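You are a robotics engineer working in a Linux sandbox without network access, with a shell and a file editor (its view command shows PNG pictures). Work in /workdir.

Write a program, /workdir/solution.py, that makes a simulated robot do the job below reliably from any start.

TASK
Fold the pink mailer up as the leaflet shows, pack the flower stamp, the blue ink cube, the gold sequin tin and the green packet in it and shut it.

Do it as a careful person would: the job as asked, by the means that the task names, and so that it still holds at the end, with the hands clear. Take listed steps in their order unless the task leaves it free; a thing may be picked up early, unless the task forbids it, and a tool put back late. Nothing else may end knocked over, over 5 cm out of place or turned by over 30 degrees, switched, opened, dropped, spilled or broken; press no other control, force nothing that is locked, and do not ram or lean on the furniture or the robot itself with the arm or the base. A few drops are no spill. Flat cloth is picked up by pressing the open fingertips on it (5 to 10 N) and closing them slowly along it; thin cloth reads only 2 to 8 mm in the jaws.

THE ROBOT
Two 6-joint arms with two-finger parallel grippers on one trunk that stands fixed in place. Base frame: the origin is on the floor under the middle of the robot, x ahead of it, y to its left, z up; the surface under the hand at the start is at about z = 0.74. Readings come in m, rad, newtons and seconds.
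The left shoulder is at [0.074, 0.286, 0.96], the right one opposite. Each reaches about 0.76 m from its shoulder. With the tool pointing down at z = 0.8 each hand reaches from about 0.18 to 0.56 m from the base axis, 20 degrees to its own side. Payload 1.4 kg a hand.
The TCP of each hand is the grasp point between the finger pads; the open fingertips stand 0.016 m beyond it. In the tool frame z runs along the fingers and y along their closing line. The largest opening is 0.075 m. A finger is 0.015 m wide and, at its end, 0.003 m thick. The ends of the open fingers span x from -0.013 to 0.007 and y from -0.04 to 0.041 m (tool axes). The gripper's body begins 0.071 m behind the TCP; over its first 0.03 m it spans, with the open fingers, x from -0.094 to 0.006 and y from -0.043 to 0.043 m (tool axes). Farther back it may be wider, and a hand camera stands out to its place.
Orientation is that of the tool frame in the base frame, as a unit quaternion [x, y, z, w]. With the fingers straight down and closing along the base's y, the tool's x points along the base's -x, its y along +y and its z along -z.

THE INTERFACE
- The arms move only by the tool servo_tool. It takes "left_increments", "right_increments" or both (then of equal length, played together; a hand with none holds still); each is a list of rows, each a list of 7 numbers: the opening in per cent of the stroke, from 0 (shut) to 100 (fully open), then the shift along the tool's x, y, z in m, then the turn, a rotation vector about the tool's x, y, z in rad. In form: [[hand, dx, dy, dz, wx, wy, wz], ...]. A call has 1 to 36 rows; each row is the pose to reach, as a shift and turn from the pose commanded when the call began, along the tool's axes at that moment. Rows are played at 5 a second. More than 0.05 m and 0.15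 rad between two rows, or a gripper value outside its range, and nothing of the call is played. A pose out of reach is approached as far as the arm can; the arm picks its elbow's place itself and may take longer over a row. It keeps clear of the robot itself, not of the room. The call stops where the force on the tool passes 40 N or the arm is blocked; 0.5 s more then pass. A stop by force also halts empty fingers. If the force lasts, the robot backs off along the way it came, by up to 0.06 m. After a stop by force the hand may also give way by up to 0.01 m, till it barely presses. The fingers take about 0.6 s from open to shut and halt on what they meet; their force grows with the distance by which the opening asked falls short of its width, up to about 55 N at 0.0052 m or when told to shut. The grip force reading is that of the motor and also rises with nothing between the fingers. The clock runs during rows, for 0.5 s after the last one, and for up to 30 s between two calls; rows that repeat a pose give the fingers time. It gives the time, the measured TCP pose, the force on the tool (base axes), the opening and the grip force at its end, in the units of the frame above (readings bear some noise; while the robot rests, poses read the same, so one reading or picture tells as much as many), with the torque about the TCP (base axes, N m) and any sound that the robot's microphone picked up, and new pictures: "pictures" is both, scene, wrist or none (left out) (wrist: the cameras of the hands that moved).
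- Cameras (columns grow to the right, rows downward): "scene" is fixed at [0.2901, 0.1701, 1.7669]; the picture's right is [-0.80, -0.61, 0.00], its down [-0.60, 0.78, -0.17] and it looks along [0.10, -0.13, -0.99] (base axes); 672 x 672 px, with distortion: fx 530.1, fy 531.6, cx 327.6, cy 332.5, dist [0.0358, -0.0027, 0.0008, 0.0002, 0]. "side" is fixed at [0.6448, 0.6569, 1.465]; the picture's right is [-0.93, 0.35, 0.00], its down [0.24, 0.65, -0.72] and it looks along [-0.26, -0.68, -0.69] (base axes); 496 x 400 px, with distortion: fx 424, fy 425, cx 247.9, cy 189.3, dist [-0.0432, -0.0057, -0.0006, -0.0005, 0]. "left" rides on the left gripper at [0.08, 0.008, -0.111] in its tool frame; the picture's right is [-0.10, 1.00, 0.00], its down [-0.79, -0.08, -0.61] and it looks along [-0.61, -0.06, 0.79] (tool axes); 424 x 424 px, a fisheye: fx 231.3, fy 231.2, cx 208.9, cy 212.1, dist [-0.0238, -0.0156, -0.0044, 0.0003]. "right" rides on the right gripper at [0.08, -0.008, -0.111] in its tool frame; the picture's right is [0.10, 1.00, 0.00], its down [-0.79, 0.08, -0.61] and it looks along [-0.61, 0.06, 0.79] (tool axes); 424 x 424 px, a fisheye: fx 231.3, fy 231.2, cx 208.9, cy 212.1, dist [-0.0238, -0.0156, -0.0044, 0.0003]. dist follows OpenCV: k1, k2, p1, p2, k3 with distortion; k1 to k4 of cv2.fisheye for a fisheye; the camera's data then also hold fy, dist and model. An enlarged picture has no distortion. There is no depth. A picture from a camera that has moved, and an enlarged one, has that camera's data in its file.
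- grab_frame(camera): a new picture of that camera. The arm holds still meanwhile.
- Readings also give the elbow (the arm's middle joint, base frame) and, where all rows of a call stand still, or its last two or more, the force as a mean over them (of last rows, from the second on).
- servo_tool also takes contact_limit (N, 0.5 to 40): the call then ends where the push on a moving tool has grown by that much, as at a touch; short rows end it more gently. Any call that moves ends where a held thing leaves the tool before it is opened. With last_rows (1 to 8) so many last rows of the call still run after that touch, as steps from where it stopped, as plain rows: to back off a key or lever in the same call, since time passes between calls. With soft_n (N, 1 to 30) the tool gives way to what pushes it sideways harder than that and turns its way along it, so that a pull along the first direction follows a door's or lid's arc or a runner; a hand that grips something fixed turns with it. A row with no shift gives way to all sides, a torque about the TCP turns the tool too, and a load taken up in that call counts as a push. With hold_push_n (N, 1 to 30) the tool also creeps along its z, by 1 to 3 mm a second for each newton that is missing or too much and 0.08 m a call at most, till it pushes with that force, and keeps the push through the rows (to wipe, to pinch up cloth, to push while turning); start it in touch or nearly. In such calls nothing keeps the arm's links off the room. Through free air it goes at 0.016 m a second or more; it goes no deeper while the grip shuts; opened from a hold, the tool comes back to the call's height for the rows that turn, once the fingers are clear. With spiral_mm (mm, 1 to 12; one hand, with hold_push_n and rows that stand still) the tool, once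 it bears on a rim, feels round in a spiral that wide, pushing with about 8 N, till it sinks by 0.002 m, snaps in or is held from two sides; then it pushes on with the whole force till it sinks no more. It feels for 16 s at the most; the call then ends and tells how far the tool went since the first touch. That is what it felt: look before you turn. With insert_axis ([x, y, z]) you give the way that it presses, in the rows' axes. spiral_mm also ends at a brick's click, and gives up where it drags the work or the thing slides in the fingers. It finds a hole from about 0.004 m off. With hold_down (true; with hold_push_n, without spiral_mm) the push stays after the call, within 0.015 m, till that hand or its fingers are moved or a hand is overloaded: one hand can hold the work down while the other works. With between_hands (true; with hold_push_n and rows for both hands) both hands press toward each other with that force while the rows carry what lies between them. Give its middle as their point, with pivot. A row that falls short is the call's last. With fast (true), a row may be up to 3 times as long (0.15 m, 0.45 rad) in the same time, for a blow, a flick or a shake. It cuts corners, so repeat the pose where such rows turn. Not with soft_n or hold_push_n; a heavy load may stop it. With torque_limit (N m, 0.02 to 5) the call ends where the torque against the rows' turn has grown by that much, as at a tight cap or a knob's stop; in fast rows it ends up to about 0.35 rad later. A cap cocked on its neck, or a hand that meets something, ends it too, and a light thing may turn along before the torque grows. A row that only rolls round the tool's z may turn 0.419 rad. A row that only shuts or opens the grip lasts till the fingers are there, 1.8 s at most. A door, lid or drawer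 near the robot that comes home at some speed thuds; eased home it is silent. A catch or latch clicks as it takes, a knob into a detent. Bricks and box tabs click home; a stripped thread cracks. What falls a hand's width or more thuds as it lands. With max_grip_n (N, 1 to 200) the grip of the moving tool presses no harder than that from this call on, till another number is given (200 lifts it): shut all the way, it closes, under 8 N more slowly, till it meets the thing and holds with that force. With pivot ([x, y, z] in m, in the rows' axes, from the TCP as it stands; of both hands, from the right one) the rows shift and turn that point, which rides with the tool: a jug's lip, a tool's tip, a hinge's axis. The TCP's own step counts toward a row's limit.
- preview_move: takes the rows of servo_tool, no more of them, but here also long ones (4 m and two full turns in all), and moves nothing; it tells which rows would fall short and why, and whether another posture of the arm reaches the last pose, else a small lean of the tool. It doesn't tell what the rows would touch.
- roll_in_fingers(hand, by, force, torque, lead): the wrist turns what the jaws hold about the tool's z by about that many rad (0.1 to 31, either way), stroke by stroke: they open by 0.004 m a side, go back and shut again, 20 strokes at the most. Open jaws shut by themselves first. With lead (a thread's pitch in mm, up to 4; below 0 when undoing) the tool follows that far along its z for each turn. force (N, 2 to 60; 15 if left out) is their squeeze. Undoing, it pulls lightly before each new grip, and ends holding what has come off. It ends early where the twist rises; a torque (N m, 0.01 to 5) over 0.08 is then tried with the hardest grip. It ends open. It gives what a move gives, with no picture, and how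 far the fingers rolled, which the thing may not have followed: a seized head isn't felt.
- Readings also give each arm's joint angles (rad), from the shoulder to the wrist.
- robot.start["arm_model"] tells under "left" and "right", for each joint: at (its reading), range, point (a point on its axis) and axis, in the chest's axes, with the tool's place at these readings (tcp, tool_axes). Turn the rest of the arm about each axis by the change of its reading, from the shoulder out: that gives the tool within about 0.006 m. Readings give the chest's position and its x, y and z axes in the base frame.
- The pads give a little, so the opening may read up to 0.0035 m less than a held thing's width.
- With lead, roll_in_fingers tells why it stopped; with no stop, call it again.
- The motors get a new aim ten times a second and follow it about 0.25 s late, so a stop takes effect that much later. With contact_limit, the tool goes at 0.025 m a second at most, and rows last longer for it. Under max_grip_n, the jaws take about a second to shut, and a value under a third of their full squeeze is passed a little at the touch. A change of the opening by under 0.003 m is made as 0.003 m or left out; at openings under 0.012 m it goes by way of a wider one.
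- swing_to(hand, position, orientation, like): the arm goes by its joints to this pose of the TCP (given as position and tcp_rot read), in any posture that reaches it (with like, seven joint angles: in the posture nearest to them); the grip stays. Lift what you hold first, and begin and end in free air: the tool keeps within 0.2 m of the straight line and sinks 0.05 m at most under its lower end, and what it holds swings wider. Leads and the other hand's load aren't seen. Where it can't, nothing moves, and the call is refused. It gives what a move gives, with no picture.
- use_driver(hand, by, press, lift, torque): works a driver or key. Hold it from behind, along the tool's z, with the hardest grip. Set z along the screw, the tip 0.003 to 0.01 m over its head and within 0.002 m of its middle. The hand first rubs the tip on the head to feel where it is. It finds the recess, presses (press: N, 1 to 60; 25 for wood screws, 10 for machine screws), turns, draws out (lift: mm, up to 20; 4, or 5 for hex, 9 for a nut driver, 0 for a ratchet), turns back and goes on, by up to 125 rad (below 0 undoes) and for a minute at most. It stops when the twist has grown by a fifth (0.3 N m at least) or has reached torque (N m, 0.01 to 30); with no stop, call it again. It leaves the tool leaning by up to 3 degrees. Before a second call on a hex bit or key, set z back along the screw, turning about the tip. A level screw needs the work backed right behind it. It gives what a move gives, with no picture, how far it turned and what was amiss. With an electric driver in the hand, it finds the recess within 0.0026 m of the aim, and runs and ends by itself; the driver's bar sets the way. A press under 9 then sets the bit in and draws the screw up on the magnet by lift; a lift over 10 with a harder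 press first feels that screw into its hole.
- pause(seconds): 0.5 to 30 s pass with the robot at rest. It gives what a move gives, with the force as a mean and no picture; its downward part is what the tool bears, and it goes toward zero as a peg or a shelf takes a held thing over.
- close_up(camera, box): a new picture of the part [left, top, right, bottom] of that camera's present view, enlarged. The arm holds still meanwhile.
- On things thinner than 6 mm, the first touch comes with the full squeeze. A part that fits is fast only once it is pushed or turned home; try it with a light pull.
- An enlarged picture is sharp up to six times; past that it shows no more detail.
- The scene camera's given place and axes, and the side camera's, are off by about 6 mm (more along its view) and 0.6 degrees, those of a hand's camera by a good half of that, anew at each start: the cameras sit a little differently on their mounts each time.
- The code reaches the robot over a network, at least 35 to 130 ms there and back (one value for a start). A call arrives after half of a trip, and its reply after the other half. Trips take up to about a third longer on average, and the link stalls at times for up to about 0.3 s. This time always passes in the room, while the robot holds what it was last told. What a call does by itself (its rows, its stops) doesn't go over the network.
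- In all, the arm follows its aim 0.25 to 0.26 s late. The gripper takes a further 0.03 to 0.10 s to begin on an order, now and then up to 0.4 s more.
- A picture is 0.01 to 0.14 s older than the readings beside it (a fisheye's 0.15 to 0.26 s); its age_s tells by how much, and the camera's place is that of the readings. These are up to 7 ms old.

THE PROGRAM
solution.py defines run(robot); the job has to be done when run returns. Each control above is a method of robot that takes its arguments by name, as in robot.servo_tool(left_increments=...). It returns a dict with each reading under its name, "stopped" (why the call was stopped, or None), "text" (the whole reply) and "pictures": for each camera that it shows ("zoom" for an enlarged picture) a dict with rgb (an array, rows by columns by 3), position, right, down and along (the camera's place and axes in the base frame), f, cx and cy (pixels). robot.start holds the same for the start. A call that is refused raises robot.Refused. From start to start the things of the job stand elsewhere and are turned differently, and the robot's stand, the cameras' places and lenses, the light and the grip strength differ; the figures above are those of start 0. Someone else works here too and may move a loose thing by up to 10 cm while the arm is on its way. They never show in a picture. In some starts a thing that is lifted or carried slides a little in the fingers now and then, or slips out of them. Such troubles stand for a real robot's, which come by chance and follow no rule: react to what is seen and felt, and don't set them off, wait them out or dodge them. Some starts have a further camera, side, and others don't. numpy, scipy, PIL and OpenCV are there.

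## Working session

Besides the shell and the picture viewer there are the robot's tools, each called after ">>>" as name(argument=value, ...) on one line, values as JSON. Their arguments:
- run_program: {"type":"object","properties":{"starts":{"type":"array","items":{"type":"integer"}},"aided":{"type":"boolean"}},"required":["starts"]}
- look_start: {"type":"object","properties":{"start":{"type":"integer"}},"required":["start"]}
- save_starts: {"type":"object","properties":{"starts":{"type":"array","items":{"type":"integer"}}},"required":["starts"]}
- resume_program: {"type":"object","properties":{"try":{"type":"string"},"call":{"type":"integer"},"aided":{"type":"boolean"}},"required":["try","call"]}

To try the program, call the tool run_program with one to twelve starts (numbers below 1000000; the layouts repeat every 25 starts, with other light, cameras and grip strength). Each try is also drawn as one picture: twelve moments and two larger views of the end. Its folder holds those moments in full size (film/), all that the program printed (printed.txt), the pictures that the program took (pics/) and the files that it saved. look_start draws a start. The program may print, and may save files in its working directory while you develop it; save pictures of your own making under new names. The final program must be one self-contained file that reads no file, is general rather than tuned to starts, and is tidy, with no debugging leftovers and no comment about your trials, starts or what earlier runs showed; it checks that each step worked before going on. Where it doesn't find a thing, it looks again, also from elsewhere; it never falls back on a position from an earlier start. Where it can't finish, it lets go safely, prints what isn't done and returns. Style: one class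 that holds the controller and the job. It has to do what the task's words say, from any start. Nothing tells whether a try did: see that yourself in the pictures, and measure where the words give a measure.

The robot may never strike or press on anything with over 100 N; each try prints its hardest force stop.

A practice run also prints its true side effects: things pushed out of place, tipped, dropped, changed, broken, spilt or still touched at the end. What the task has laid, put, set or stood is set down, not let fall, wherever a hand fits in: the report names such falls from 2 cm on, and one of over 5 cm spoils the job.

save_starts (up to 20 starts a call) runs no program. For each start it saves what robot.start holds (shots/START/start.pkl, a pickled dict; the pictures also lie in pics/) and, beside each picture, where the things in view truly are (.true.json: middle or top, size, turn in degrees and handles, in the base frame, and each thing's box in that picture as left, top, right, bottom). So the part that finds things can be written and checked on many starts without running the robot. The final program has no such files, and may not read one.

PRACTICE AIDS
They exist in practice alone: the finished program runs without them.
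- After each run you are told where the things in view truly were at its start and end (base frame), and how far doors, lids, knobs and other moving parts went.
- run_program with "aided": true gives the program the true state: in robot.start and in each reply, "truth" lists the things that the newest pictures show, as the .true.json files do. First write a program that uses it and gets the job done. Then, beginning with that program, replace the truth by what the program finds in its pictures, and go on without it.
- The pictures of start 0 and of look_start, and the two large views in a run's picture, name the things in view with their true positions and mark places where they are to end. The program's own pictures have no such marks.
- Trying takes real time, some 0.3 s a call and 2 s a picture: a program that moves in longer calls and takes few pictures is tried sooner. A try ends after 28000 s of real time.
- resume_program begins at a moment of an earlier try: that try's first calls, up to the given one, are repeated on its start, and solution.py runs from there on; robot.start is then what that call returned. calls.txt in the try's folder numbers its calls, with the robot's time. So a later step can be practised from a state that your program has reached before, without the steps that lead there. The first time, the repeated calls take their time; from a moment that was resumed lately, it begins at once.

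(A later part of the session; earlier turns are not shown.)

```bash
cd /workdir && cat src/e_pack.py src/f_shut.py
```

```text
    # -------------------------------------------------------------- packing

    def goods_view(self, camera):
        picture = self.picture(camera)
        return dict(self.view(picture), tints=tints(picture["colour"]))

    def see(self, name, view, shape, middles):
        """Notes where a good lies, if a view shows it in a shape near one of some places."""
        middles = in_sight(view, middles)
        if not middles:
            return False
        found = locate(view, shape, middles, 12 if shape.fallen else 100)
        expected = name in self.goods and np.linalg.norm(found.place - self.goods[name].place) < 15
        if shape.fallen:
            return expected and found.share - found.off_colour > 0.35
        if found.share < (0.5 if expected else 0.62):
            return False
        self.goods[name] = found
        return True

    def see_again(self, name, view):
        return name in self.goods and self.see(name, view, self.goods[name].shape, [self.goods[name].place])

    def see_fallen(self, name, views):
        """Notes where a good lies that may have toppled, by the pose on which several views agree."""
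        region = [self.goods[name].place] if name in self.set_in else WHOLE_TABLE
        others = [other.place for its, other in self.goods.items() if its != name]
        guesses = [locate(view, shape, in_sight(view, region))
                   for view in views if in_sight(view, region) for shape in GOODS[name].shapes]
        shares = [borne_out(guess, views) * all(np.linalg.norm(guess.place - other) > 20 for other in others)
                  for guess in guesses]
        if max(shares) > (0.36 if name in self.set_in else 0.2):
            self.goods[name] = guesses[np.argmax(shares)]
        elif name not in self.set_in:
            raise RuntimeError(f"the {name} cannot be seen")

    def find(self, *names):
        """Looks for goods; for those that stay hidden also from elsewhere, and then as they may have fallen."""
        views = []
        for poses in ({}, ASIDE, AHEAD, ABOVE):
            self.rest(*HANDS)
            if poses:
                self.travel({hand: [pose] for hand, pose in poses.items()}, step=45, swing=8, dwell=1)
            for camera in ("scene", "right", "left"):
                views.append(self.goods_view(camera))
                names = [name for name in names if not (
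                    self.see_again(name, views[-1]) or self.see(name, views[-1], GOODS[name].upright, WHOLE_TABLE))]
                if not names:
                    return
        for name in names:
            self.see_fallen(name, views)

    def is_inside(self, name):
        x, y, _ = self.local("left", self.goods[name].place)
        return abs(x) < 56 and abs(y) < 86

    def is_seated(self, name):
        """Whether a good lies in the box clear of where the tuck flap and the wings come down."""
        seen = self.goods[name]
        x, y, _ = self.local("left", seen.place + seen.shape.outline @ Rz(seen.yaw).T).T
        return self.is_inside(name) and x.min() > -54 and abs(y).max() < 83

    def box_points(self):
        return np.vstack([PANELS[name].rim @ turn.T + shift for name, (turn, shift) in self.panel_poses(self.state).items()])

    def choose_grip(self, name, box_points, hands=HANDS):
        """The best way to take a good: within reach, clear of box and other goods, and leaning as its slot asks."""
        seen, grips = self.goods[name], []
        others = [other.place + other.shape.height * Z + disc(max(other.shape.size))
                  for other in self.goods.values() if other is not seen]
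        points = np.vstack([box_points - height * Z for height in (0, 45, 90)] + others)
        points = points[(np.linalg.norm((points - seen.place)[:, :2], axis=1) < 260) & (points[:, 2] > TABLE + 5)]
        for hand, yaw in itertools.product(hands, seen.yaw + np.arange(0, 360, 10)):
            off_course = abs(wrapped(yaw - bearing(seen.place - self.chains[hand].points[0])))
            askew = 0 if seen.shape.round else abs((yaw - seen.yaw + 45) % 90 - 45)
            across = (MIRROR[hand] @ (self.places["pack"] - seen.place))[1]
            if askew > 20 or off_course > 75 or across > 78:
                continue
            gap = min(FULL_GAP, max(GOODS[name].upright.size) + 20 + askew / 2)
            for pitch in sweep(0, 48, 4):
                height = 2.5 + 6 * np.sin(np.radians(pitch)) + 0.4 * (seen.shape.height - 17)
                tip, turn = seen.place + height * Z, Rz(yaw) @ Ry(-pitch) @ DOWN
                room = hand_clearance(tip, turn, gap, points) if len(points) else np.inf
                cramped = max(0, 8 - room) + max(0, 232 - (tip - 190 * turn[:, 2])[0])
                cost = (0.7 * abs(pitch - GOODS[name].pitch) + 1.5 * askew + 0.25 * off_course + 4 * cramped
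                        + 0.1 * max(0.0, across))
                grips.append(SimpleNamespace(hand=hand, tip=tip, turn=turn, gap=gap, pitch=pitch,
                                             height=height, room=room, cost=cost))
        for hand in hands:
            self.use(hand, TIP)
        return next((grip for grip in sorted(grips, key=lambda grip: grip.cost)
                     if self.reaches(grip.hand, grip.tip, grip.turn, 3)), None)

    def go_round(self, hand, goal, **options):
        """Takes a hand to a waypoint in the base frame; once the lid stands, by a lane that passes its wing."""
        def in_lane(point):
            x, y, z = self.local(hand, point)
            return self.in_base(hand, at((min(x, 180), max(y, 250), z)))[0]

        lane = [at(in_lane(self.aim(hand)[0])), at(in_lane(goal[0]), *goal[1:])] if self.locked else []
        self.travel({hand: lane + [goal]}, **options)

    def leave_goods(self, hand):
        self.rise(hand, 100)
        self.go_round(hand, self.in_base(hand, at((-10, 250, 130))))

    def approach(self, name):
        """Brings open fingers down round a good. Where it is not seen or felt to be, it is sought anew."""
        for number in range(6):
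            grip, expected = self.choose_grip(name, self.box_points()), self.goods[name].place
            if grip is None:
                raise RuntimeError(f"the {name} is out of reach")
            self.rest(*HANDS)
            self.go_round(grip.hand, at(grip.tip + (60 + grip.pitch) * Z, grip.turn, grip.gap), swing=8, dwell=2)
            view = self.goods_view(grip.hand)
            seen = self.see_again(name, view)
            # The hand's slanted view tells little along its line of sight.
            sight, shift = expected - view["place"], self.goods[name].place - expected
            shift -= sight * (shift @ sight) / (sight @ sight)
            in_place = np.linalg.norm(shift) < 15
            if in_place and (seen or number > 1 or self.goods[name].shape.fallen):
                grip.tip = grip.tip + shift * (1, 1, 0)
                self.travel({grip.hand: [at(grip.tip + 30 * Z), at(grip.tip + 12 * Z), at(grip.tip + 4 * Z), at(grip.tip)]},
                            step=15, dwell=1)
                if self.borne(grip.hand) < 8 + 2 * number:
                    return grip
            self.leave_goods(grip.hand)
            if in_place:
                self.find(name)
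        raise RuntimeError(f"the {name} is not where it is expected")

    def holds(self, grip):
        return max(12, grip.width - 8) < self.gap(grip.hand) < grip.width + 4

    def check_hold(self, grip):
        if not self.holds(grip):
            raise RuntimeError(f"the {grip.hand} hand does not hold the good")

    def set_down(self, grip, tip):
        """Lowers a held good till it bears, lets go of it and lifts the hand."""
        hand = grip.hand
        for height in (12, 5, 0, -3):
            self.travel({hand: [at(tip + height * Z)]}, step=8, dwell=1)
            if self.borne(hand) > 12:
                break
        self.check_hold(grip)
        self.travel({hand: [at(gap=min(FULL_GAP, grip.width + 9))]}, dwell=3, grip=200)
        self.rise(hand, 100)

    def carry(self, name, deliver):
        """Picks a good up and has it delivered; after trouble it is set down where it was taken."""
        grip = self.approach(name)
        hand = grip.hand
        self.travel({hand: [at(gap=0)]}, dwell=5, grip=15)
        grip.width = self.gap(hand)
        grip.length = max(self.goods[name].shape.size, key=lambda side: abs(side - grip.width))
        try:
            self.check_hold(grip)
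            self.travel({hand: [at(grip.tip + (85 if self.is_inside(name) and self.locked else 30) * Z)]}, step=15)
            self.check_hold(grip)
            deliver(name, grip)
        except RuntimeError:
            if self.holds(grip):
                self.rise(hand, 100)
                self.go_round(hand, at(grip.tip + 90 * Z, grip.turn))
                self.set_down(grip, grip.tip)
            self.leave_goods(hand)
            raise

    def park(self, name, grip):
        """Sets a held good down on a free spot on its hand's side."""
        wanted, options = {"left": ((340, 540), (sweep(320, 440, 20), sweep(520, 600, 20))),
                           "right": ((460, -280), (sweep(360, 560, 20), sweep(-400, -200, 20)))}[grip.hand]
        others = [other.place[:2] for its, other in self.goods.items() if its != name]
        free = [(x, y) for x, y in itertools.product(*options) if np.linalg.norm(vec(x, y) - others, axis=1).min() > 90]
        x, y = min(free, key=lambda spot: np.linalg.norm(np.subtract(spot, wanted))
                   + 12 * max(0.0, 15 - self.clearance((*spot, 0), disc(100))))
        tip = vec(x, y, TABLE + grip.height)
        turn = Rz(bearing(tip - self.chains[grip.hand].points[0])) @ Ry(-min(grip.pitch, 40)) @ DOWN
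        self.travel({grip.hand: [at(vec(440, (grip.tip[1] + y) / 2, tip[2] + 45)), at(tip + 30 * Z, turn)]})
        self.check_hold(grip)
        self.set_down(grip, tip)
        self.goods[name].place = vec(x, y, TABLE)

    def fetch_far_goods(self):
        """Moves goods aside that the raised lid would later shield from the hands."""
        origin, axes = table_pose(*self.places["pack"])
        poses = {name: panel_pose(name, back=90, lid=-25) for name in ("lid", "tuck", "left_wing", "right_wing")}
        lid = np.vstack([(PANELS[name].rim @ turn.T + shift) @ axes.T + origin for name, (turn, shift) in poses.items()])
        self.find(*GOODS)
        for name in sorted(GOODS, key=lambda name: self.goods[name].place[0]):
            side = "left" if self.goods[name].place[1] > origin[1] + 100 else "right"
            grip = self.choose_grip(name, lid, [side])
            if grip is None or grip.room < 0:
                self.carry(name, self.park)
                self.find(name)

    def put_in(self, name, grip):
        """Takes a held good over the side wall and sets it down in its slot."""
        hand, good = grip.hand, GOODS[name]
        height = max(45, self.aim(hand)[0][2] - TABLE)
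        self.go_round(hand, self.in_base(hand, at((-25, 220, height), Ry(-good.pitch))), dwell=1)
        self.check_hold(grip)
        self.look()
        slot = MIRROR[hand] @ vec(3 + good.row * (51 - grip.length / 2), 34 * good.column, 3 + grip.height)
        over = slot + vec(-10 * good.row, 0, 88)
        turn = self.posture(hand, (slot, over), (Rz(-yaw) @ Ry(-good.pitch - more) for more in (0, 5, 10) for yaw in (0, 8, 16)))
        self.go(hand, at((-25, 170, over[2]), turn), at(over * (0, 1, 1) - 25 * X), at(over))
        self.check_hold(grip)
        self.go(hand, at(over - 62 * Z), step=15)
        self.set_down(grip, self.in_base(hand, at(slot))[0])
        self.goods[name].place = self.in_base(hand, at(slot - grip.height * Z))[0]
        self.set_in.add(name)
        self.go(hand, at((-25, 100, 115)))

    def pack(self, name):
        """Puts a good in the box, and sets it right if it has come to lie in the lid's way or in another's slot."""
        self.bring_near()
        self.find(name)
        if not self.is_seated(name):
            self.carry(name, self.put_in)
        elif name not in self.set_in:
            self.set_in.add(name)
            grip = self.choose_grip(name, self.box_points())
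            if grip is not None and grip.room > 0:
                self.carry(name, self.put_in)
        self.find(name)
        if not self.is_seated(name):
            raise RuntimeError(f"the {name} does not lie well in the box")

    # ------------------------------------------------------------ the lid

    def stand_on_side(self, hand):
        """Holds the box down clear of its wing: one fingertip on a side wall's top, the other against its outside."""
        turn, gap = Rx(-70), 16.0
        seat = vec(0, 90, 66) + turn @ Y * gap / 2
        self.use(hand, TIP)
        self.go(hand, at(seat + vec(0, 40, 35), turn, gap), at(seat + vec(0, 16, 8)))
        self.go(hand, at(seat + 8 * Z), step=5)
        self.lean(hand, seat, 17, -Z - 0.15 * Y)

    def lid_grip(self, lid, gap=None, away=0.0, radius=104.0):
        turn = Ry(-max(lid, -10)) @ Rz(-90) @ Ry(-55)
        return at(on_panel("lid", vec(124.7 + radius, 42, 1.5), back=90, lid=lid) + away * turn[:, 2], turn, gap)

    def hold_lid(self, hand):
        lid = self.angle("lid")
        self.use(hand, TIP)
        self.go(hand, self.lid_grip(lid, 60, 100, 134), self.lid_grip(lid, 60, 60, 112), self.lid_grip(lid))
        self.pinch(hand, [at(gap=20)], 40)

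    def fold_wing(self, hand):
        """Pushes a wing in and far round while the other hand holds the lid."""
        holder, lid = OTHER[hand], 6.0

        def behind(angle, force=0.0, out=0.0):
            turn, shift = panel_pose("left_wing", back=90, lid=lid, left_wing=angle)
            return at(turn @ vec(198.7, 127.4, -2.5) + shift + out * Y,
                      Ry(-lid - np.interp(angle, (60, 150), (0, 22))) @ Rz(-90) @ Ry(-55), 0, force * turn[:, 2])

        if self.angle("lid") < -8:
            self.bring_near()
            self.stand_on_side(hand)
            self.hold_lid(holder)
            self.go(holder, *(self.lid_grip(angle) for angle in (0, 12, 22, 12, lid)))
            self.withdraw(hand, 65)
        else:
            self.hold_lid(holder)
            self.go(holder, self.lid_grip(lid))
        self.use(hand, TIP)
        self.go(hand, behind(-25, out=70), behind(-25))
        self.go(hand, *(behind(a, 1) for a in sweep(-10, 90, 15)), *(behind(a, 1.5) for a in sweep(102, 160, 12)), step=15, dwell=1)
        self.wait(5)
        self.go(hand, *(behind(a) for a in sweep(143, 75, 17)), behind(75, out=70))
        self.go(holder, self.lid_grip(0))
        self.release(holder, 100)
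        self.rest(*HANDS)
        self.assume_angles({"lid": -2, f"{hand}_wing": 89})
        self.look(lid=(-24, 16), **{f"{hand}_wing": (0, 104)})
        if self.angle(f"{hand}_wing") < 60:
            raise RuntimeError(f"the {hand} wing is not in")
        self.locked.add(f"{hand}_wing")

    def bend_tuck(self):
        """Bends the tuck flap over by its corner."""
        def grip(tuck, gap=None, away=0.0, lid=None):
            lid = np.interp(tuck, (0, 60), (0, -10)) if lid is None else lid
            turn = Ry(-lid - tuck) @ Rz(-90) @ Ry(-52)
            return at(on_panel("tuck", vec(275.8, 52, 1.5), back=90.5, lid=lid, tuck=tuck) + away * turn[:, 2], turn, gap)

        tuck, lid = self.angle("tuck"), self.angle("lid")
        self.use("left", TIP)
        self.go("left", grip(tuck, 50, 90, lid), grip(tuck, 50, 0, lid))
        self.pinch("left", [at(gap=20)], 40)
        self.go("left", *map(grip, sweep(tuck, 96, 10)), dwell=1)
        self.go("left", *map(grip, sweep(86, 44, 11)))
        self.go("left", grip(44, 20), dwell=2, grip=200)
        self.go("left", grip(44, 20, 70))
        self.assume_angles({"lid": -6, "tuck": 44})

    def tuck_in(self):
        """Steers the tuck flap over with one finger and pinches it in across the lid's edge."""
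        lid_rest, tuck_rest = self.angle("lid"), self.angle("tuck")
        ajar = np.clip(lid_rest, 34, 52)

        def resistance(lid, tuck):
            """The force at the finger that the two creases take."""
            square = crease_torque(tuck, tuck_rest) / 42
            along = (crease_torque(lid, lid_rest) - square * (42 + 119 * np.cos(np.radians(tuck)))) / (119 * np.sin(np.radians(tuck)))
            return Ry(-90 - lid - tuck) @ vec(along, 0, square)

        def steering(lid, tuck, above=0.0, share=0.8):
            slope = np.interp(min(lid, 34) + tuck, (40, 75, 100, 132), (0, -14, -14, 2)) + max(0.0, lid - 34)
            near = on_tuck(lid, tuck, 42, above)
            return span(near, near + Ry(-slope) @ X * np.interp(tuck, (65, 98), (75, 62)), share * resistance(lid, tuck))

        def pinching(lid, push=NONE):
            return span(on_tuck(lid, 126, 33), on_lid(lid), 1.2 * Ry(-90 - lid) @ Z + push)

        self.use("left", HEEL)
        self.go("left", steering(lid_rest, tuck_rest, 32, 0), steering(lid_rest, tuck_rest, 4, 0))
        stops = [(lid_rest, tuck_rest), (max(lid_rest, 20), tuck_rest + 5), (ajar - 1, max(tuck_rest + 10, 64)), (ajar + 1, 82), (ajar, 98)]
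        for a, b in zip(stops, stops[1:]):
            self.go("left", *(steering(*angles) for angles in np.linspace(a, b, 5)[1:]), step=10)
            self.check_way("left")
        self.go("left", span(on_tuck(ajar, 103, 41), on_lid(ajar), 0.6 * resistance(ajar, 100)), step=4, dwell=1)
        self.go("left", pinching(ajar + 2, X - Z), step=4, dwell=2)
        for lids in np.array_split(sweep(ajar + 6, 70, 4), 2):
            self.check_way("left", 22)
            self.go("left", *map(pinching, lids), step=6)
        self.go("left", pinching(70), pressing(72, 1), step=6, swing=3.5, dwell=1)

    def press_lid(self):
        """Presses the lid down and keeps it there while its crease settles."""
        for lid in (80, 86, 90, 92, 94, 96, 98):
            self.check_way("left")
            self.go("left", pressing(lid, 2), step=5, dwell=1)
            if self.borne("left") > 10:
                break
        self.withdraw("right", 40)
        self.rest("right")
        self.wait(8)
        self.go("left", pressing(88, 0), pressing(82, 0), pressing(82, 0, 70), step=10)
        self.rest("left")

    def shut(self):
        if self.angle("lid") < 70:
            self.stand_on_side("right")
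            self.look(lid=(-24, 60))
            if self.angle("tuck") < 30:
                self.bend_tuck()
                self.look(lid=(-24, 20), tuck=(12, 60))
            if self.angle("tuck") < 30:
                raise RuntimeError("the tuck flap does not stay bent")
            self.tuck_in()
        else:
            self.use("left", HEEL)
            self.go("left", pressing(70, 0, 50), pressing(70, 0))
        self.press_lid()
        self.assume_angles({"lid": 91, "tuck": 89})
        self.look(lid=(-24, 92), tuck=(36, 92))
        if self.angle("lid") < 86.5:
            raise RuntimeError("the lid does not stay shut")

    # ------------------------------------------------------------- the job

    def steps(self):
        """Each step, and the hinges that trouble with it may leave anywhere between two angles."""
        def ears(hand):
            return {"back": (56, 100), f"{hand}_front_ear": (-48, 100), f"{hand}_back_ear": (-48, 100)}

        def wall(hand):
            return {f"{hand}_outer": (0, 92), f"{hand}_top": (0, 60), f"{hand}_inner": (0, 68)}

        def wing(hand):
            return {"lid": (-28, 20), f"{hand}_wing": (-24, 104)}

        return [("finding the blank", {}, self.survey),
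                ("fetching far goods", {}, self.fetch_far_goods),
                ("laying the blank out", {}, self.lay_out),
                ("the back wall", {"back": (0, 100), "lid": (-28, 4), "front": (0, 48), "left_wing": (-8, 48)}, self.fold_back),
                ("the front wall", {"front": (0, 100)}, self.fold_front),
                *((f"the {hand} ears", ears(hand), self.fold_ears, hand) for hand in ("left", "right")),
                *((f"the {hand} wall", wall(hand), self.fold_side, hand) for hand in ("right", "left")),
                ("bringing the box near", {}, self.bring_near),
                *((f"packing the {name}", {}, self.pack, name) for name in GOODS),
                *((f"the {hand} wing", wing(hand), self.fold_wing, hand) for hand in ("right", "left")),
                ("shutting the lid", {"lid": (-24, 92), "tuck": (0, 92)}, self.shut)]

    def attempt(self, title, loose, step, *arguments):
        """Does a step; after trouble it lets go, looks again and tries anew."""
        for number in range(4):
            try:
                if number and self.places:
                    self.look(**loose)
                step(*arguments)
                return True
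            except RuntimeError as trouble:
                print(f"Trouble with {title}: {trouble}.")
                self.let_go()
        return False

    def run(self):
        steps = self.steps()
        for number, step in enumerate(steps):
            if not self.attempt(*step):
                print("Not done: " + ", ".join(title for title, *_ in steps[number:]) + ".")
                return
        print("The mailer is folded, packed and shut.")


def run(robot):
    Packer(robot).run()
```

```bash
cd /workdir && for f in src/*.py; do awk -v f=$f 'length>120{print f":"NR": ("length") "$0}' $f; done; python3 -m pyflakes final.py 2>&1 | head; python3 - <<'E'
import ast,re
s=open('/workdir/final.py').read()
t=ast.parse(s)
names=set()
for n in ast.walk(t):
    if isinstance(n,(ast.FunctionDef,)): names.add(n.name)
for n in t.body:
    if isinstance(n,ast.Assign):
        for x in ast.walk(n.targets[0]):
            if isinstance(x,ast.Name): names.add(x.id)
for n in sorted(names):
    c=len(re.findall(r'\b'+n+r'\b',s))
    if c<2: print('unused',n)
E
```

```text
src/a_base.py:362: (124)     beside = sample(silhouette(view, poses).astype(np.float32), pixels[:, None] + vec(1.8, 2.8)[:, None] * normals[:, None])
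src/a_goods.py:55: (123)     blocks, marks = ([(outline @ Rz(yaw).T, colour) for outline, colour in parts] for parts in (shape.blocks, shape.marks))
src/a_goods.py:61: (123)     return cv2.GaussianBlur(cv2.resize(image, None, fx=1 / 3, fy=1 / 3, interpolation=cv2.INTER_AREA), (0, 0), 2.4 / pitch)
src/a_goods.py:67: (122)     above = cv2.GaussianBlur(from_above(view, view["tints"], xs, ys, TABLE + support + shape.height), (0, 0), 1.2 / pitch)
src/b_control.py:169: (123)                 rows[hand] += [(tcp + t * shift, turn @ rotation(t * twist), gap) for t in np.arange(1, count + 1) / count]
src/b_control.py:176: (126)                     np.r_[np.clip(100 * gap / FULL_GAP, 0, 100), (tcp - origin) @ axes / 1000, rotvec(axes.T @ turn)].tolist()
src/c_vision.py:87: (122)             jacobian[:, mount] = np.transpose([((project(seated(state[mount] + nudge), points) - pixels) * normals).sum(1)
src/c_vision.py:102: (121)         slope = np.transpose([((project(view, rim + 0.1 * axis) - pixels) * normals).sum(1) for axis in (X, Y, Z)]) / 0.1
src/c_vision.py:133: (122)                 self.edge_terms(picture, state, STATE_SIZE + 6 * k, poses, reach) for k, picture in enumerate(pictures))))
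src/c_vision.py:185: (121)                 and self.search_hinges(pictures, loose, found).score > self.search_hinges(pictures, loose, place).score):
src/c_vision.py:222: (123)         self.room = 4 * cv2.distanceTransform(1 - taken, cv2.DIST_L2, 5) - 4 * cv2.distanceTransform(taken, cv2.DIST_L2, 5)
src/d_fold.py:154: (126)             "pack": self.best_place(vec(405, 60, 8), [(405, y, 8) for y in sweep(60, 90, 10)], patch((-65, 65), (-105, 105)))}
src/d_fold.py:196: (129)         self.together({"left": [at(edge + vec(0, 4 - 4 * t, -2.5), push=-t * (force * Y + 6 * Z)) for t in (0.25, 0.5, 0.75, 1)],
src/d_fold.py:198: (123)         self.go("left", *(at(arc(hinge, Y, a, length, 1.5) + 3 * Z, push=-arc(NONE, Y, a, force) - max(0, 6 - 0.6 * a) * Z)
src/d_fold.py:251: (131)                        "right": [at((-85, 30, 75)), at((-50, 60, 90)), at((-5, 75, 90), Rz(-90) @ Ry(-42), 40)]}, step=20, dwell=1)
src/d_fold.py:260: (128)         self.go("left", *(self.wing_grip(b, push=Ry(-b) @ Z * b / 70) for b in sweep(self.angle("back") + 10, 90, 10)), step=20)
src/d_fold.py:288: (124)         self.go("left", *(self.wing_grip(b, push=Ry(-b) @ Z * b / 70) for b in sweep(self.angle("back"), 130, 10)), step=20)
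src/d_fold.py:290: (123)         self.go("left", *(self.wing_grip(*angles, push=-8 * Z) for angles in [(136, -12), (141, -26), (144, -38)]), step=8)
src/d_fold.py:379: (132)         self.go(hand, *(behind(a, 1) for a in sweep(-45, 90, 15)), *(behind(a, 1.3) for a in sweep(102, far, 12)), step=15, dwell=1)
src/d_fold.py:381: (123)         self.go(hand, *(behind(a) for a in sweep(far, 70, 16)[1:]), behind(70, 0, (0, 15, 10)), behind(70, 0, (0, 25, 75)))
src/d_fold.py:401: (121)         """Pushes the back wall upright where the ears have pulled it back, passing under the wing and over the goods."""
src/d_fold.py:497: (121)         turn = self.posture(hand, (place + 55 * Z, place + 100 * Z), (Ry(-pitch) @ Rz(-90) for pitch in sweep(4, 44, 4)))
src/e_pack.py:65: (125)         return np.vstack([PANELS[name].rim @ turn.T + shift for name, (turn, shift) in self.panel_poses(self.state).items()])
src/e_pack.py:124: (124)                 self.travel({grip.hand: [at(grip.tip + 30 * Z), at(grip.tip + 12 * Z), at(grip.tip + 4 * Z), at(grip.tip)]},
src/e_pack.py:190: (121)         lid = np.vstack([(PANELS[name].rim @ turn.T + shift) @ axes.T + origin for name, (turn, shift) in poses.items()])
src/e_pack.py:208: (129)         turn = self.posture(hand, (slot, over), (Rz(-yaw) @ Ry(-good.pitch - more) for more in (0, 5, 10) for yaw in (0, 8, 16)))
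src/f_shut.py:43: (132)         self.go(hand, *(behind(a, 1) for a in sweep(-10, 90, 15)), *(behind(a, 1.5) for a in sweep(102, 160, 12)), step=15, dwell=1)
src/f_shut.py:60: (122)             return at(on_panel("tuck", vec(275.8, 52, 1.5), back=90.5, lid=lid, tuck=tuck) + away * turn[:, 2], turn, gap)
src/f_shut.py:80: (134)             along = (crease_torque(lid, lid_rest) - square * (42 + 119 * np.cos(np.radians(tuck)))) / (119 * np.sin(np.radians(tuck)))
src/f_shut.py:86: (121)             return span(near, near + Ry(-slope) @ X * np.interp(tuck, (65, 98), (75, 62)), share * resistance(lid, tuck))
src/f_shut.py:93: (140)         stops = [(lid_rest, tuck_rest), (max(lid_rest, 20), tuck_rest + 5), (ajar - 1, max(tuck_rest + 10, 64)), (ajar + 1, 82), (ajar, 98)]
src/f_shut.py:152: (128)                 ("the back wall", {"back": (0, 100), "lid": (-28, 4), "front": (0, 48), "left_wing": (-8, 48)}, self.fold_back),
python3.13: No module named pyflakes
unused __init__
```

```bash
cd /workdir && ls runs | tail -15; sed -n 1,80p dev/harness.py
```

```text
131_start2012
132_start2012
133_start2012
134_start4000
134_start4002
134_start4003
134_start4005
134_start4006
134_start4008
134_start4010
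134_start4011
134_start4013
134_start4016
134_start4018
134_start4021

# ======================= dev harness
import pickle, os, time, traceback, sys
CFG=dict(resume=None,stop=None,cheat=False,retry=True,trace=False,dump=True)
np.set_printoptions(precision=1, suppress=True, linewidth=170)
TRUE={'front':'front wall','back':'back wall','lid':'lid','tuck':'tuck flap'}
for _h in HANDS: TRUE.update({f'{_h}_front_ear':f'{_h} front ear',f'{_h}_back_ear':f'{_h} back ear',f'{_h}_outer':f'{_h} outer wall',f'{_h}_top':f'{_h} wall top',f'{_h}_inner':f'{_h} inner wall',f'{_h}_wing':f'{_h} lid wing'})
def short(n): return ''.join(w[0] for w in n.split('_')).upper() if '_' in n else n
class Done(BaseException): pass
class Dev(Packer):
    def __init__(s,robot):
        s.n=0; s.truth={}; s.shots=[]; s.nlook=0
        if CFG['resume']:
            cands=CFG['resume'] if isinstance(CFG['resume'],list) else [CFG['resume']]
            def miss(c):
                r=pickle.load(open(f'/workdir/runs/{c[0]}/state_{c[1]}.pkl','rb'))['reading']
                return sum(np.linalg.norm(np.subtract(r[k],robot.start[k])) for k in ('left_position','right_position'))+1e-4*abs(r['t']-robot.start['t'])
            run_,k=min(cands,key=miss); print('resumed',run_,k); s.__dict__.update(pickle.load(open(f'/workdir/runs/{run_}/state_{k}.pkl','rb'))); s.robot=robot; s.shots=[]
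            s.reading.update(robot.start); s.__dict__.setdefault('goods',{}); s.__dict__.setdefault('swaying',False); s.__dict__.setdefault('set_in',set()); [setattr(g,'shape',GOODS[n].upright) for n,g in s.goods.items() if not hasattr(getattr(g,'shape',None),'fallen')]; s.locked=set(s.__dict__.get('locked',[])); s.locked|={'front','back'} if s.locked else set(); s.index=CFG.get('index',s.index)
        else: Packer.__init__(s,robot); s.index=0
        s.note(robot.start); s.log=open('log.txt','w',buffering=1); s.t0=time.time()
    def say(s,*a,loud=False):
        print(*a,file=s.log)
        if loud: print(*a)
    def note(s,r):
        for t in r.get('truth') or []: s.truth[t['name']]=dict(t,n=s.n)
    def call(s,name,**kw):
        if CFG['trace'] and name=='servo_tool' and s.index in CFG['trace']: kw['pictures']='both'
        try: r=Packer.call(s,name,**kw)
        finally: s.n+=1
        s.note(r)
        if r.get('stopped'): s.say('   STOP',s.n,r['stopped'][:120])
        if CFG.get('text') and name=='servo_tool': s.say('   TEXT',r['text'][:400].replace('\n',' | '))
        if r.get('heard'): s.say('   heard',s.n,r['heard'])
        return r
    def travel(s,ways,**kw):
        try: Packer.travel(s,ways,**kw)
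        finally:
            f=sys._getframe(1)
            while f.f_code.co_name in('go','together','go_round'): f=f.f_back
            o,B=s.box_pose()
            for h in ways:
                p,R=s.spot(h); a,Ra=s.aim(h)
                s.say(f'#{s.n} t={s.reading["t"]} {f.f_code.co_name} {h[0]} tip={(p-o)@B} err={(p-a)@B} rot={np.degrees(np.linalg.norm(rotvec(R@Ra.T))):.1f} F={np.array(s.reading[h+"_contact_force"])@B} gap={s.gap(h):.1f} G={s.reading[h+"_grasp_force"]:.0f} q={np.round(np.degrees(s.read_joints(h))).astype(int)}')
            if CFG['trace'] and s.index in CFG['trace']: s.say('      true',' '.join(f'{short(n)}={a:.0f}' for n,a in s.true_angles(1).items() if abs(a)>2),s.true_box())
    def true_angles(s,age=4):
        return {n:s.truth['pink mailer '+k]['now'] for n,k in TRUE.items() if s.truth.get('pink mailer '+k,{'n':-99})['n']>s.n-age}
    def true_box(s):
        m=s.truth.get('pink mailer'); return None if not m else vec(1000*m['centre'][0],1000*m['centre'][1],wrapped(m['yaw']+90),m['tilt'])
    def picture(s,*a,**k):
        p=Packer.picture(s,*a,**k); s.shots=s.shots[-2:]+[p]; return p
    def fit(s,pictures,reaches):
        r=Packer.fit(s,pictures,reaches); s.share=r[2]; return r
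    def look(s,**loose):
        before=s.state.copy(),s.covariance.copy(); t0=time.time(); s.share=-1
        try: Packer.look(s,**loose)
        finally:
            t=s.true_angles(); tb=s.true_box()
            s.say(f'  look{s.nlook} #{s.n} share={s.share:.2f} box={s.box_place()}',f'd={s.box_place()-tb[:3]} tilt={tb[3]}' if tb is not None else '',
                ' '.join(f'{short(n)}={s.angle(n):.0f}'+(f'/{t[n]:.0f}' if n in t else '') for n in HINGES if n in loose or abs(s.angle(n)-t.get(n,s.angle(n)))>5),loud=CFG.get('loud',True))
            s.say('     all',' '.join(f'{short(n)}={s.angle(n):.0f}'+(f'/{t[n]:.0f}' if n in t else '') for n in HINGES if abs(s.angle(n))>2 or abs(t.get(n,0))>2),f'{time.time()-t0:.1f}s')
            if CFG['dump']:
                pickle.dump(dict(before=before,after=s.state.copy(),loose=loose,true=t,box=tb,chains=s.chains,step=s.index,pics=[{k:v for k,v in p.items() if k not in('colour','light','pink')} for p in s.shots]),open(f'look_{s.nlook:02d}.pkl','wb'))
            s.nlook+=1
            if CFG['cheat']: s.assume_angles(t,1)
    def see(s,name,view,shapes,middles):
        t0=time.time(); r=Packer.see(s,name,view,shapes,middles); t=s.truth.get(name)
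        if r:
            g=s.goods[name]; d='' if not t else f"d={g.place[:2]-1000*np.array(t['centre'][:2])} dyaw={(g.yaw-t['yaw']+45)%90-45:.0f} foot={t['foot_top_z'][0]} tilt={t['tilt']} age={s.n-t['n']}"
            s.say(f'   see {name} #{s.n} {view["camera"]} {g.share:.2f} {g.place} {g.yaw} h={g.shape.height:.0f}',d,f'{time.time()-t0:.1f}s')
        else: s.say(f'   see {name} #{s.n} {view["camera"]} none ({len(middles)})',t and (t['centre'],t['tilt'],s.n-t['n']))
        return r
    def see_fallen(s,name,views):
        t0=time.time(); t=s.truth.get(name)
        pickle.dump(dict(views=[{k:x for k,x in v.items() if k not in('colour','light','pink','tints')} for v in views],truth={n:s.truth.get(n) for n in GOODS}),open(f'views_{s.n}.pkl','wb'))
        Packer.see_fallen(s,name,views); g=s.goods[name]
        s.say(f'   FALLEN {name} #{s.n} {borne_out(g,views):.2f} {g.place} {g.yaw} h={g.shape.height:.0f} {time.time()-t0:.0f}s',t and (t['centre'],t['yaw'],t['tilt']),loud=True)
    def let_go(s):
        s.say(traceback.format_exc()[-700:])
        if not CFG['retry']: raise Done
```

```bash
cd /workdir && for r in runs/134_*; do echo "== $r"; grep -E "fold_back l" $r/log.txt | awk '{print}' | sed -E 's/q=.*//' | python3 -c "
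import sys,re
out=[]
for l in sys.stdin:
    m=re.search(r'F=\[([^\]]*)\]',l); f=[float(x) for x in m.group(1).split()]
    out.append('%.0f/%.0f'%(f[2],(f[0]**2+f[1]**2+f[2]**2)**.5))
print(' '.join(out))"; grep -E "look.*back=" $r/log.txt | sed -n 2,4p | cut -c1-150; done
```

```text
== runs/134_start4000
1/3 19/21 21/23 23/25 27/28 30/32 4/5
  look6 #116 share=0.91 box=[400.5 133.8   5.4]  back=92 lid=-17
  look9 #160 share=0.83 box=[399.9 134.5   5.4]  back=81 LFE=93 LBE=98
  look11 #183 share=0.79 box=[397.1 134.8   6. ]  back=69 RFE=95 RBE=94
== runs/134_start4002
1/2 20/22 23/24 24/25 24/26 28/30 3/3
  look6 #116 share=0.95 box=[396.  164.2   4.5]  back=92 lid=-20
  look9 #161 share=0.89 box=[393.8 166.1   4.8]  back=80 LFE=93 LBE=97
  look11 #184 share=0.87 box=[390.5 166.2   5.1]  back=69 RFE=95 RBE=95
== runs/134_start4003
1/4 17/19 20/22 23/25 23/24 26/28 2/4
  look6 #118 share=0.95 box=[411.5 173.9   3.8]  back=91 lid=-22
  look9 #162 share=0.86 box=[413.9 173.5   3.8]  back=80 LFE=97 LBE=97
  look11 #185 share=0.85 box=[410.1 173.6   4.1]  back=67 RFE=92 RBE=93
== runs/134_start4005
2/3 19/21 21/22 23/24 25/26 29/32 2/3
  look6 #111 share=0.95 box=[395.3 191.6   7.6]  back=91 lid=-24
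  look9 #155 share=0.87 box=[394.9 190.6   7.8]  back=82 LFE=96 LBE=77
  look11 #178 share=0.83 box=[392.3 190.9   8.4]  back=69 RFE=95 RBE=97
== runs/134_start4006
2/3 19/21 22/22 22/23 26/27 29/31 3/4
  look6 #116 share=0.89 box=[403.9 125.    5.4]  back=91 lid=-17
  look9 #160 share=0.86 box=[404.3 126.    5.7]  back=81 LFE=98 LBE=101
  look11 #183 share=0.81 box=[403.7 126.3   6.3]  back=71 RFE=95 RBE=70
== runs/134_start4008
0/2 17/18 22/24 22/23 23/24 26/27 0/3
  look6 #116 share=0.95 box=[410.6 173.5   5.7]  back=91 lid=-20
  look9 #160 share=0.87 box=[408.3 173.3   5.8]  back=80 LFE=93 LBE=95
  look11 #183 share=0.85 box=[407.6 172.8   6.3]  back=68 RFE=95 RBE=94
== runs/134_start4010
3/4 19/21 20/22 21/22 24/25 27/28 2/3
  look8 #131 share=0.96 box=[410.5 121.1   5.7]  back=92 lid=-18
  look11 #175 share=0.86 box=[409.9 121.1   5.6]  back=80 LFE=93 LBE=98
  look13 #198 share=0.86 box=[408.5 120.2   6.1]  back=69 RFE=98 RBE=94
== runs/134_start4011
4/4 18/20 22/23 22/24 23/25 26/27 3/4
  look6 #134 share=0.96 box=[399.5 187.2   6.5]  back=90 lid=-23
  look9 #179 share=0.90 box=[397.9 188.3   6.5]  back=80 LFE=97 LBE=99
  look11 #202 share=0.90 box=[397.1 189.    7.4]  back=69 RFE=92 RBE=87
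== runs/134_start4013
4/5 18/20 22/23 21/22 25/26 29/30 3/4
  look6 #115 share=0.93 box=[399.9 126.7   3.4]  back=91 lid=-23
  look9 #159 share=0.93 box=[400.5 127.6   3.4]  back=80 LFE=100 LBE=101
  look11 #182 share=0.86 box=[396.9 128.5   3.8]  back=68 RFE=95 RBE=67
== runs/134_start4016
6/6 21/23 23/24 24/25 25/26 29/31 2/4
  look6 #136 share=0.96 box=[403.9 193.7   8.5]  back=92 lid=-24
  look9 #181 share=0.90 box=[403.3 194.1   8.6]  back=81 LFE=95 LBE=78
  look11 #204 share=0.90 box=[402.5 194.8   8.9]  back=68 RFE=88 RBE=86
== runs/134_start4018
0/3 18/19 22/24 23/25 24/25 26/27 4/4
  look6 #109 share=0.95 box=[416.4 178.7   6.9]  back=90 lid=-22
  look9 #153 share=0.89 box=[417.8 180.7   6.7]  back=80 LFE=88 LBE=86
  look11 #176 share=0.85 box=[417.9 181.8   7.2]  back=67 RFE=95 RBE=93
== runs/134_start4021
2/2 20/21 22/23 21/22 25/27 18/19 2/2 15/16 18/18 21/22 22/23 27/28 2/3 1/2 8/8 11/11 12/13 2/2
  look6 #121 share=0.78 box=[408.8 140.2   9.7]  front=31 back=76 lid=-19 LW=31
  look7 #128 share=0.83 box=[407.5 139.2  11.5]  back=75
  look8 #149 share=0.89 box=[406.8 139.2  11.8]  back=85 lid=-6
```

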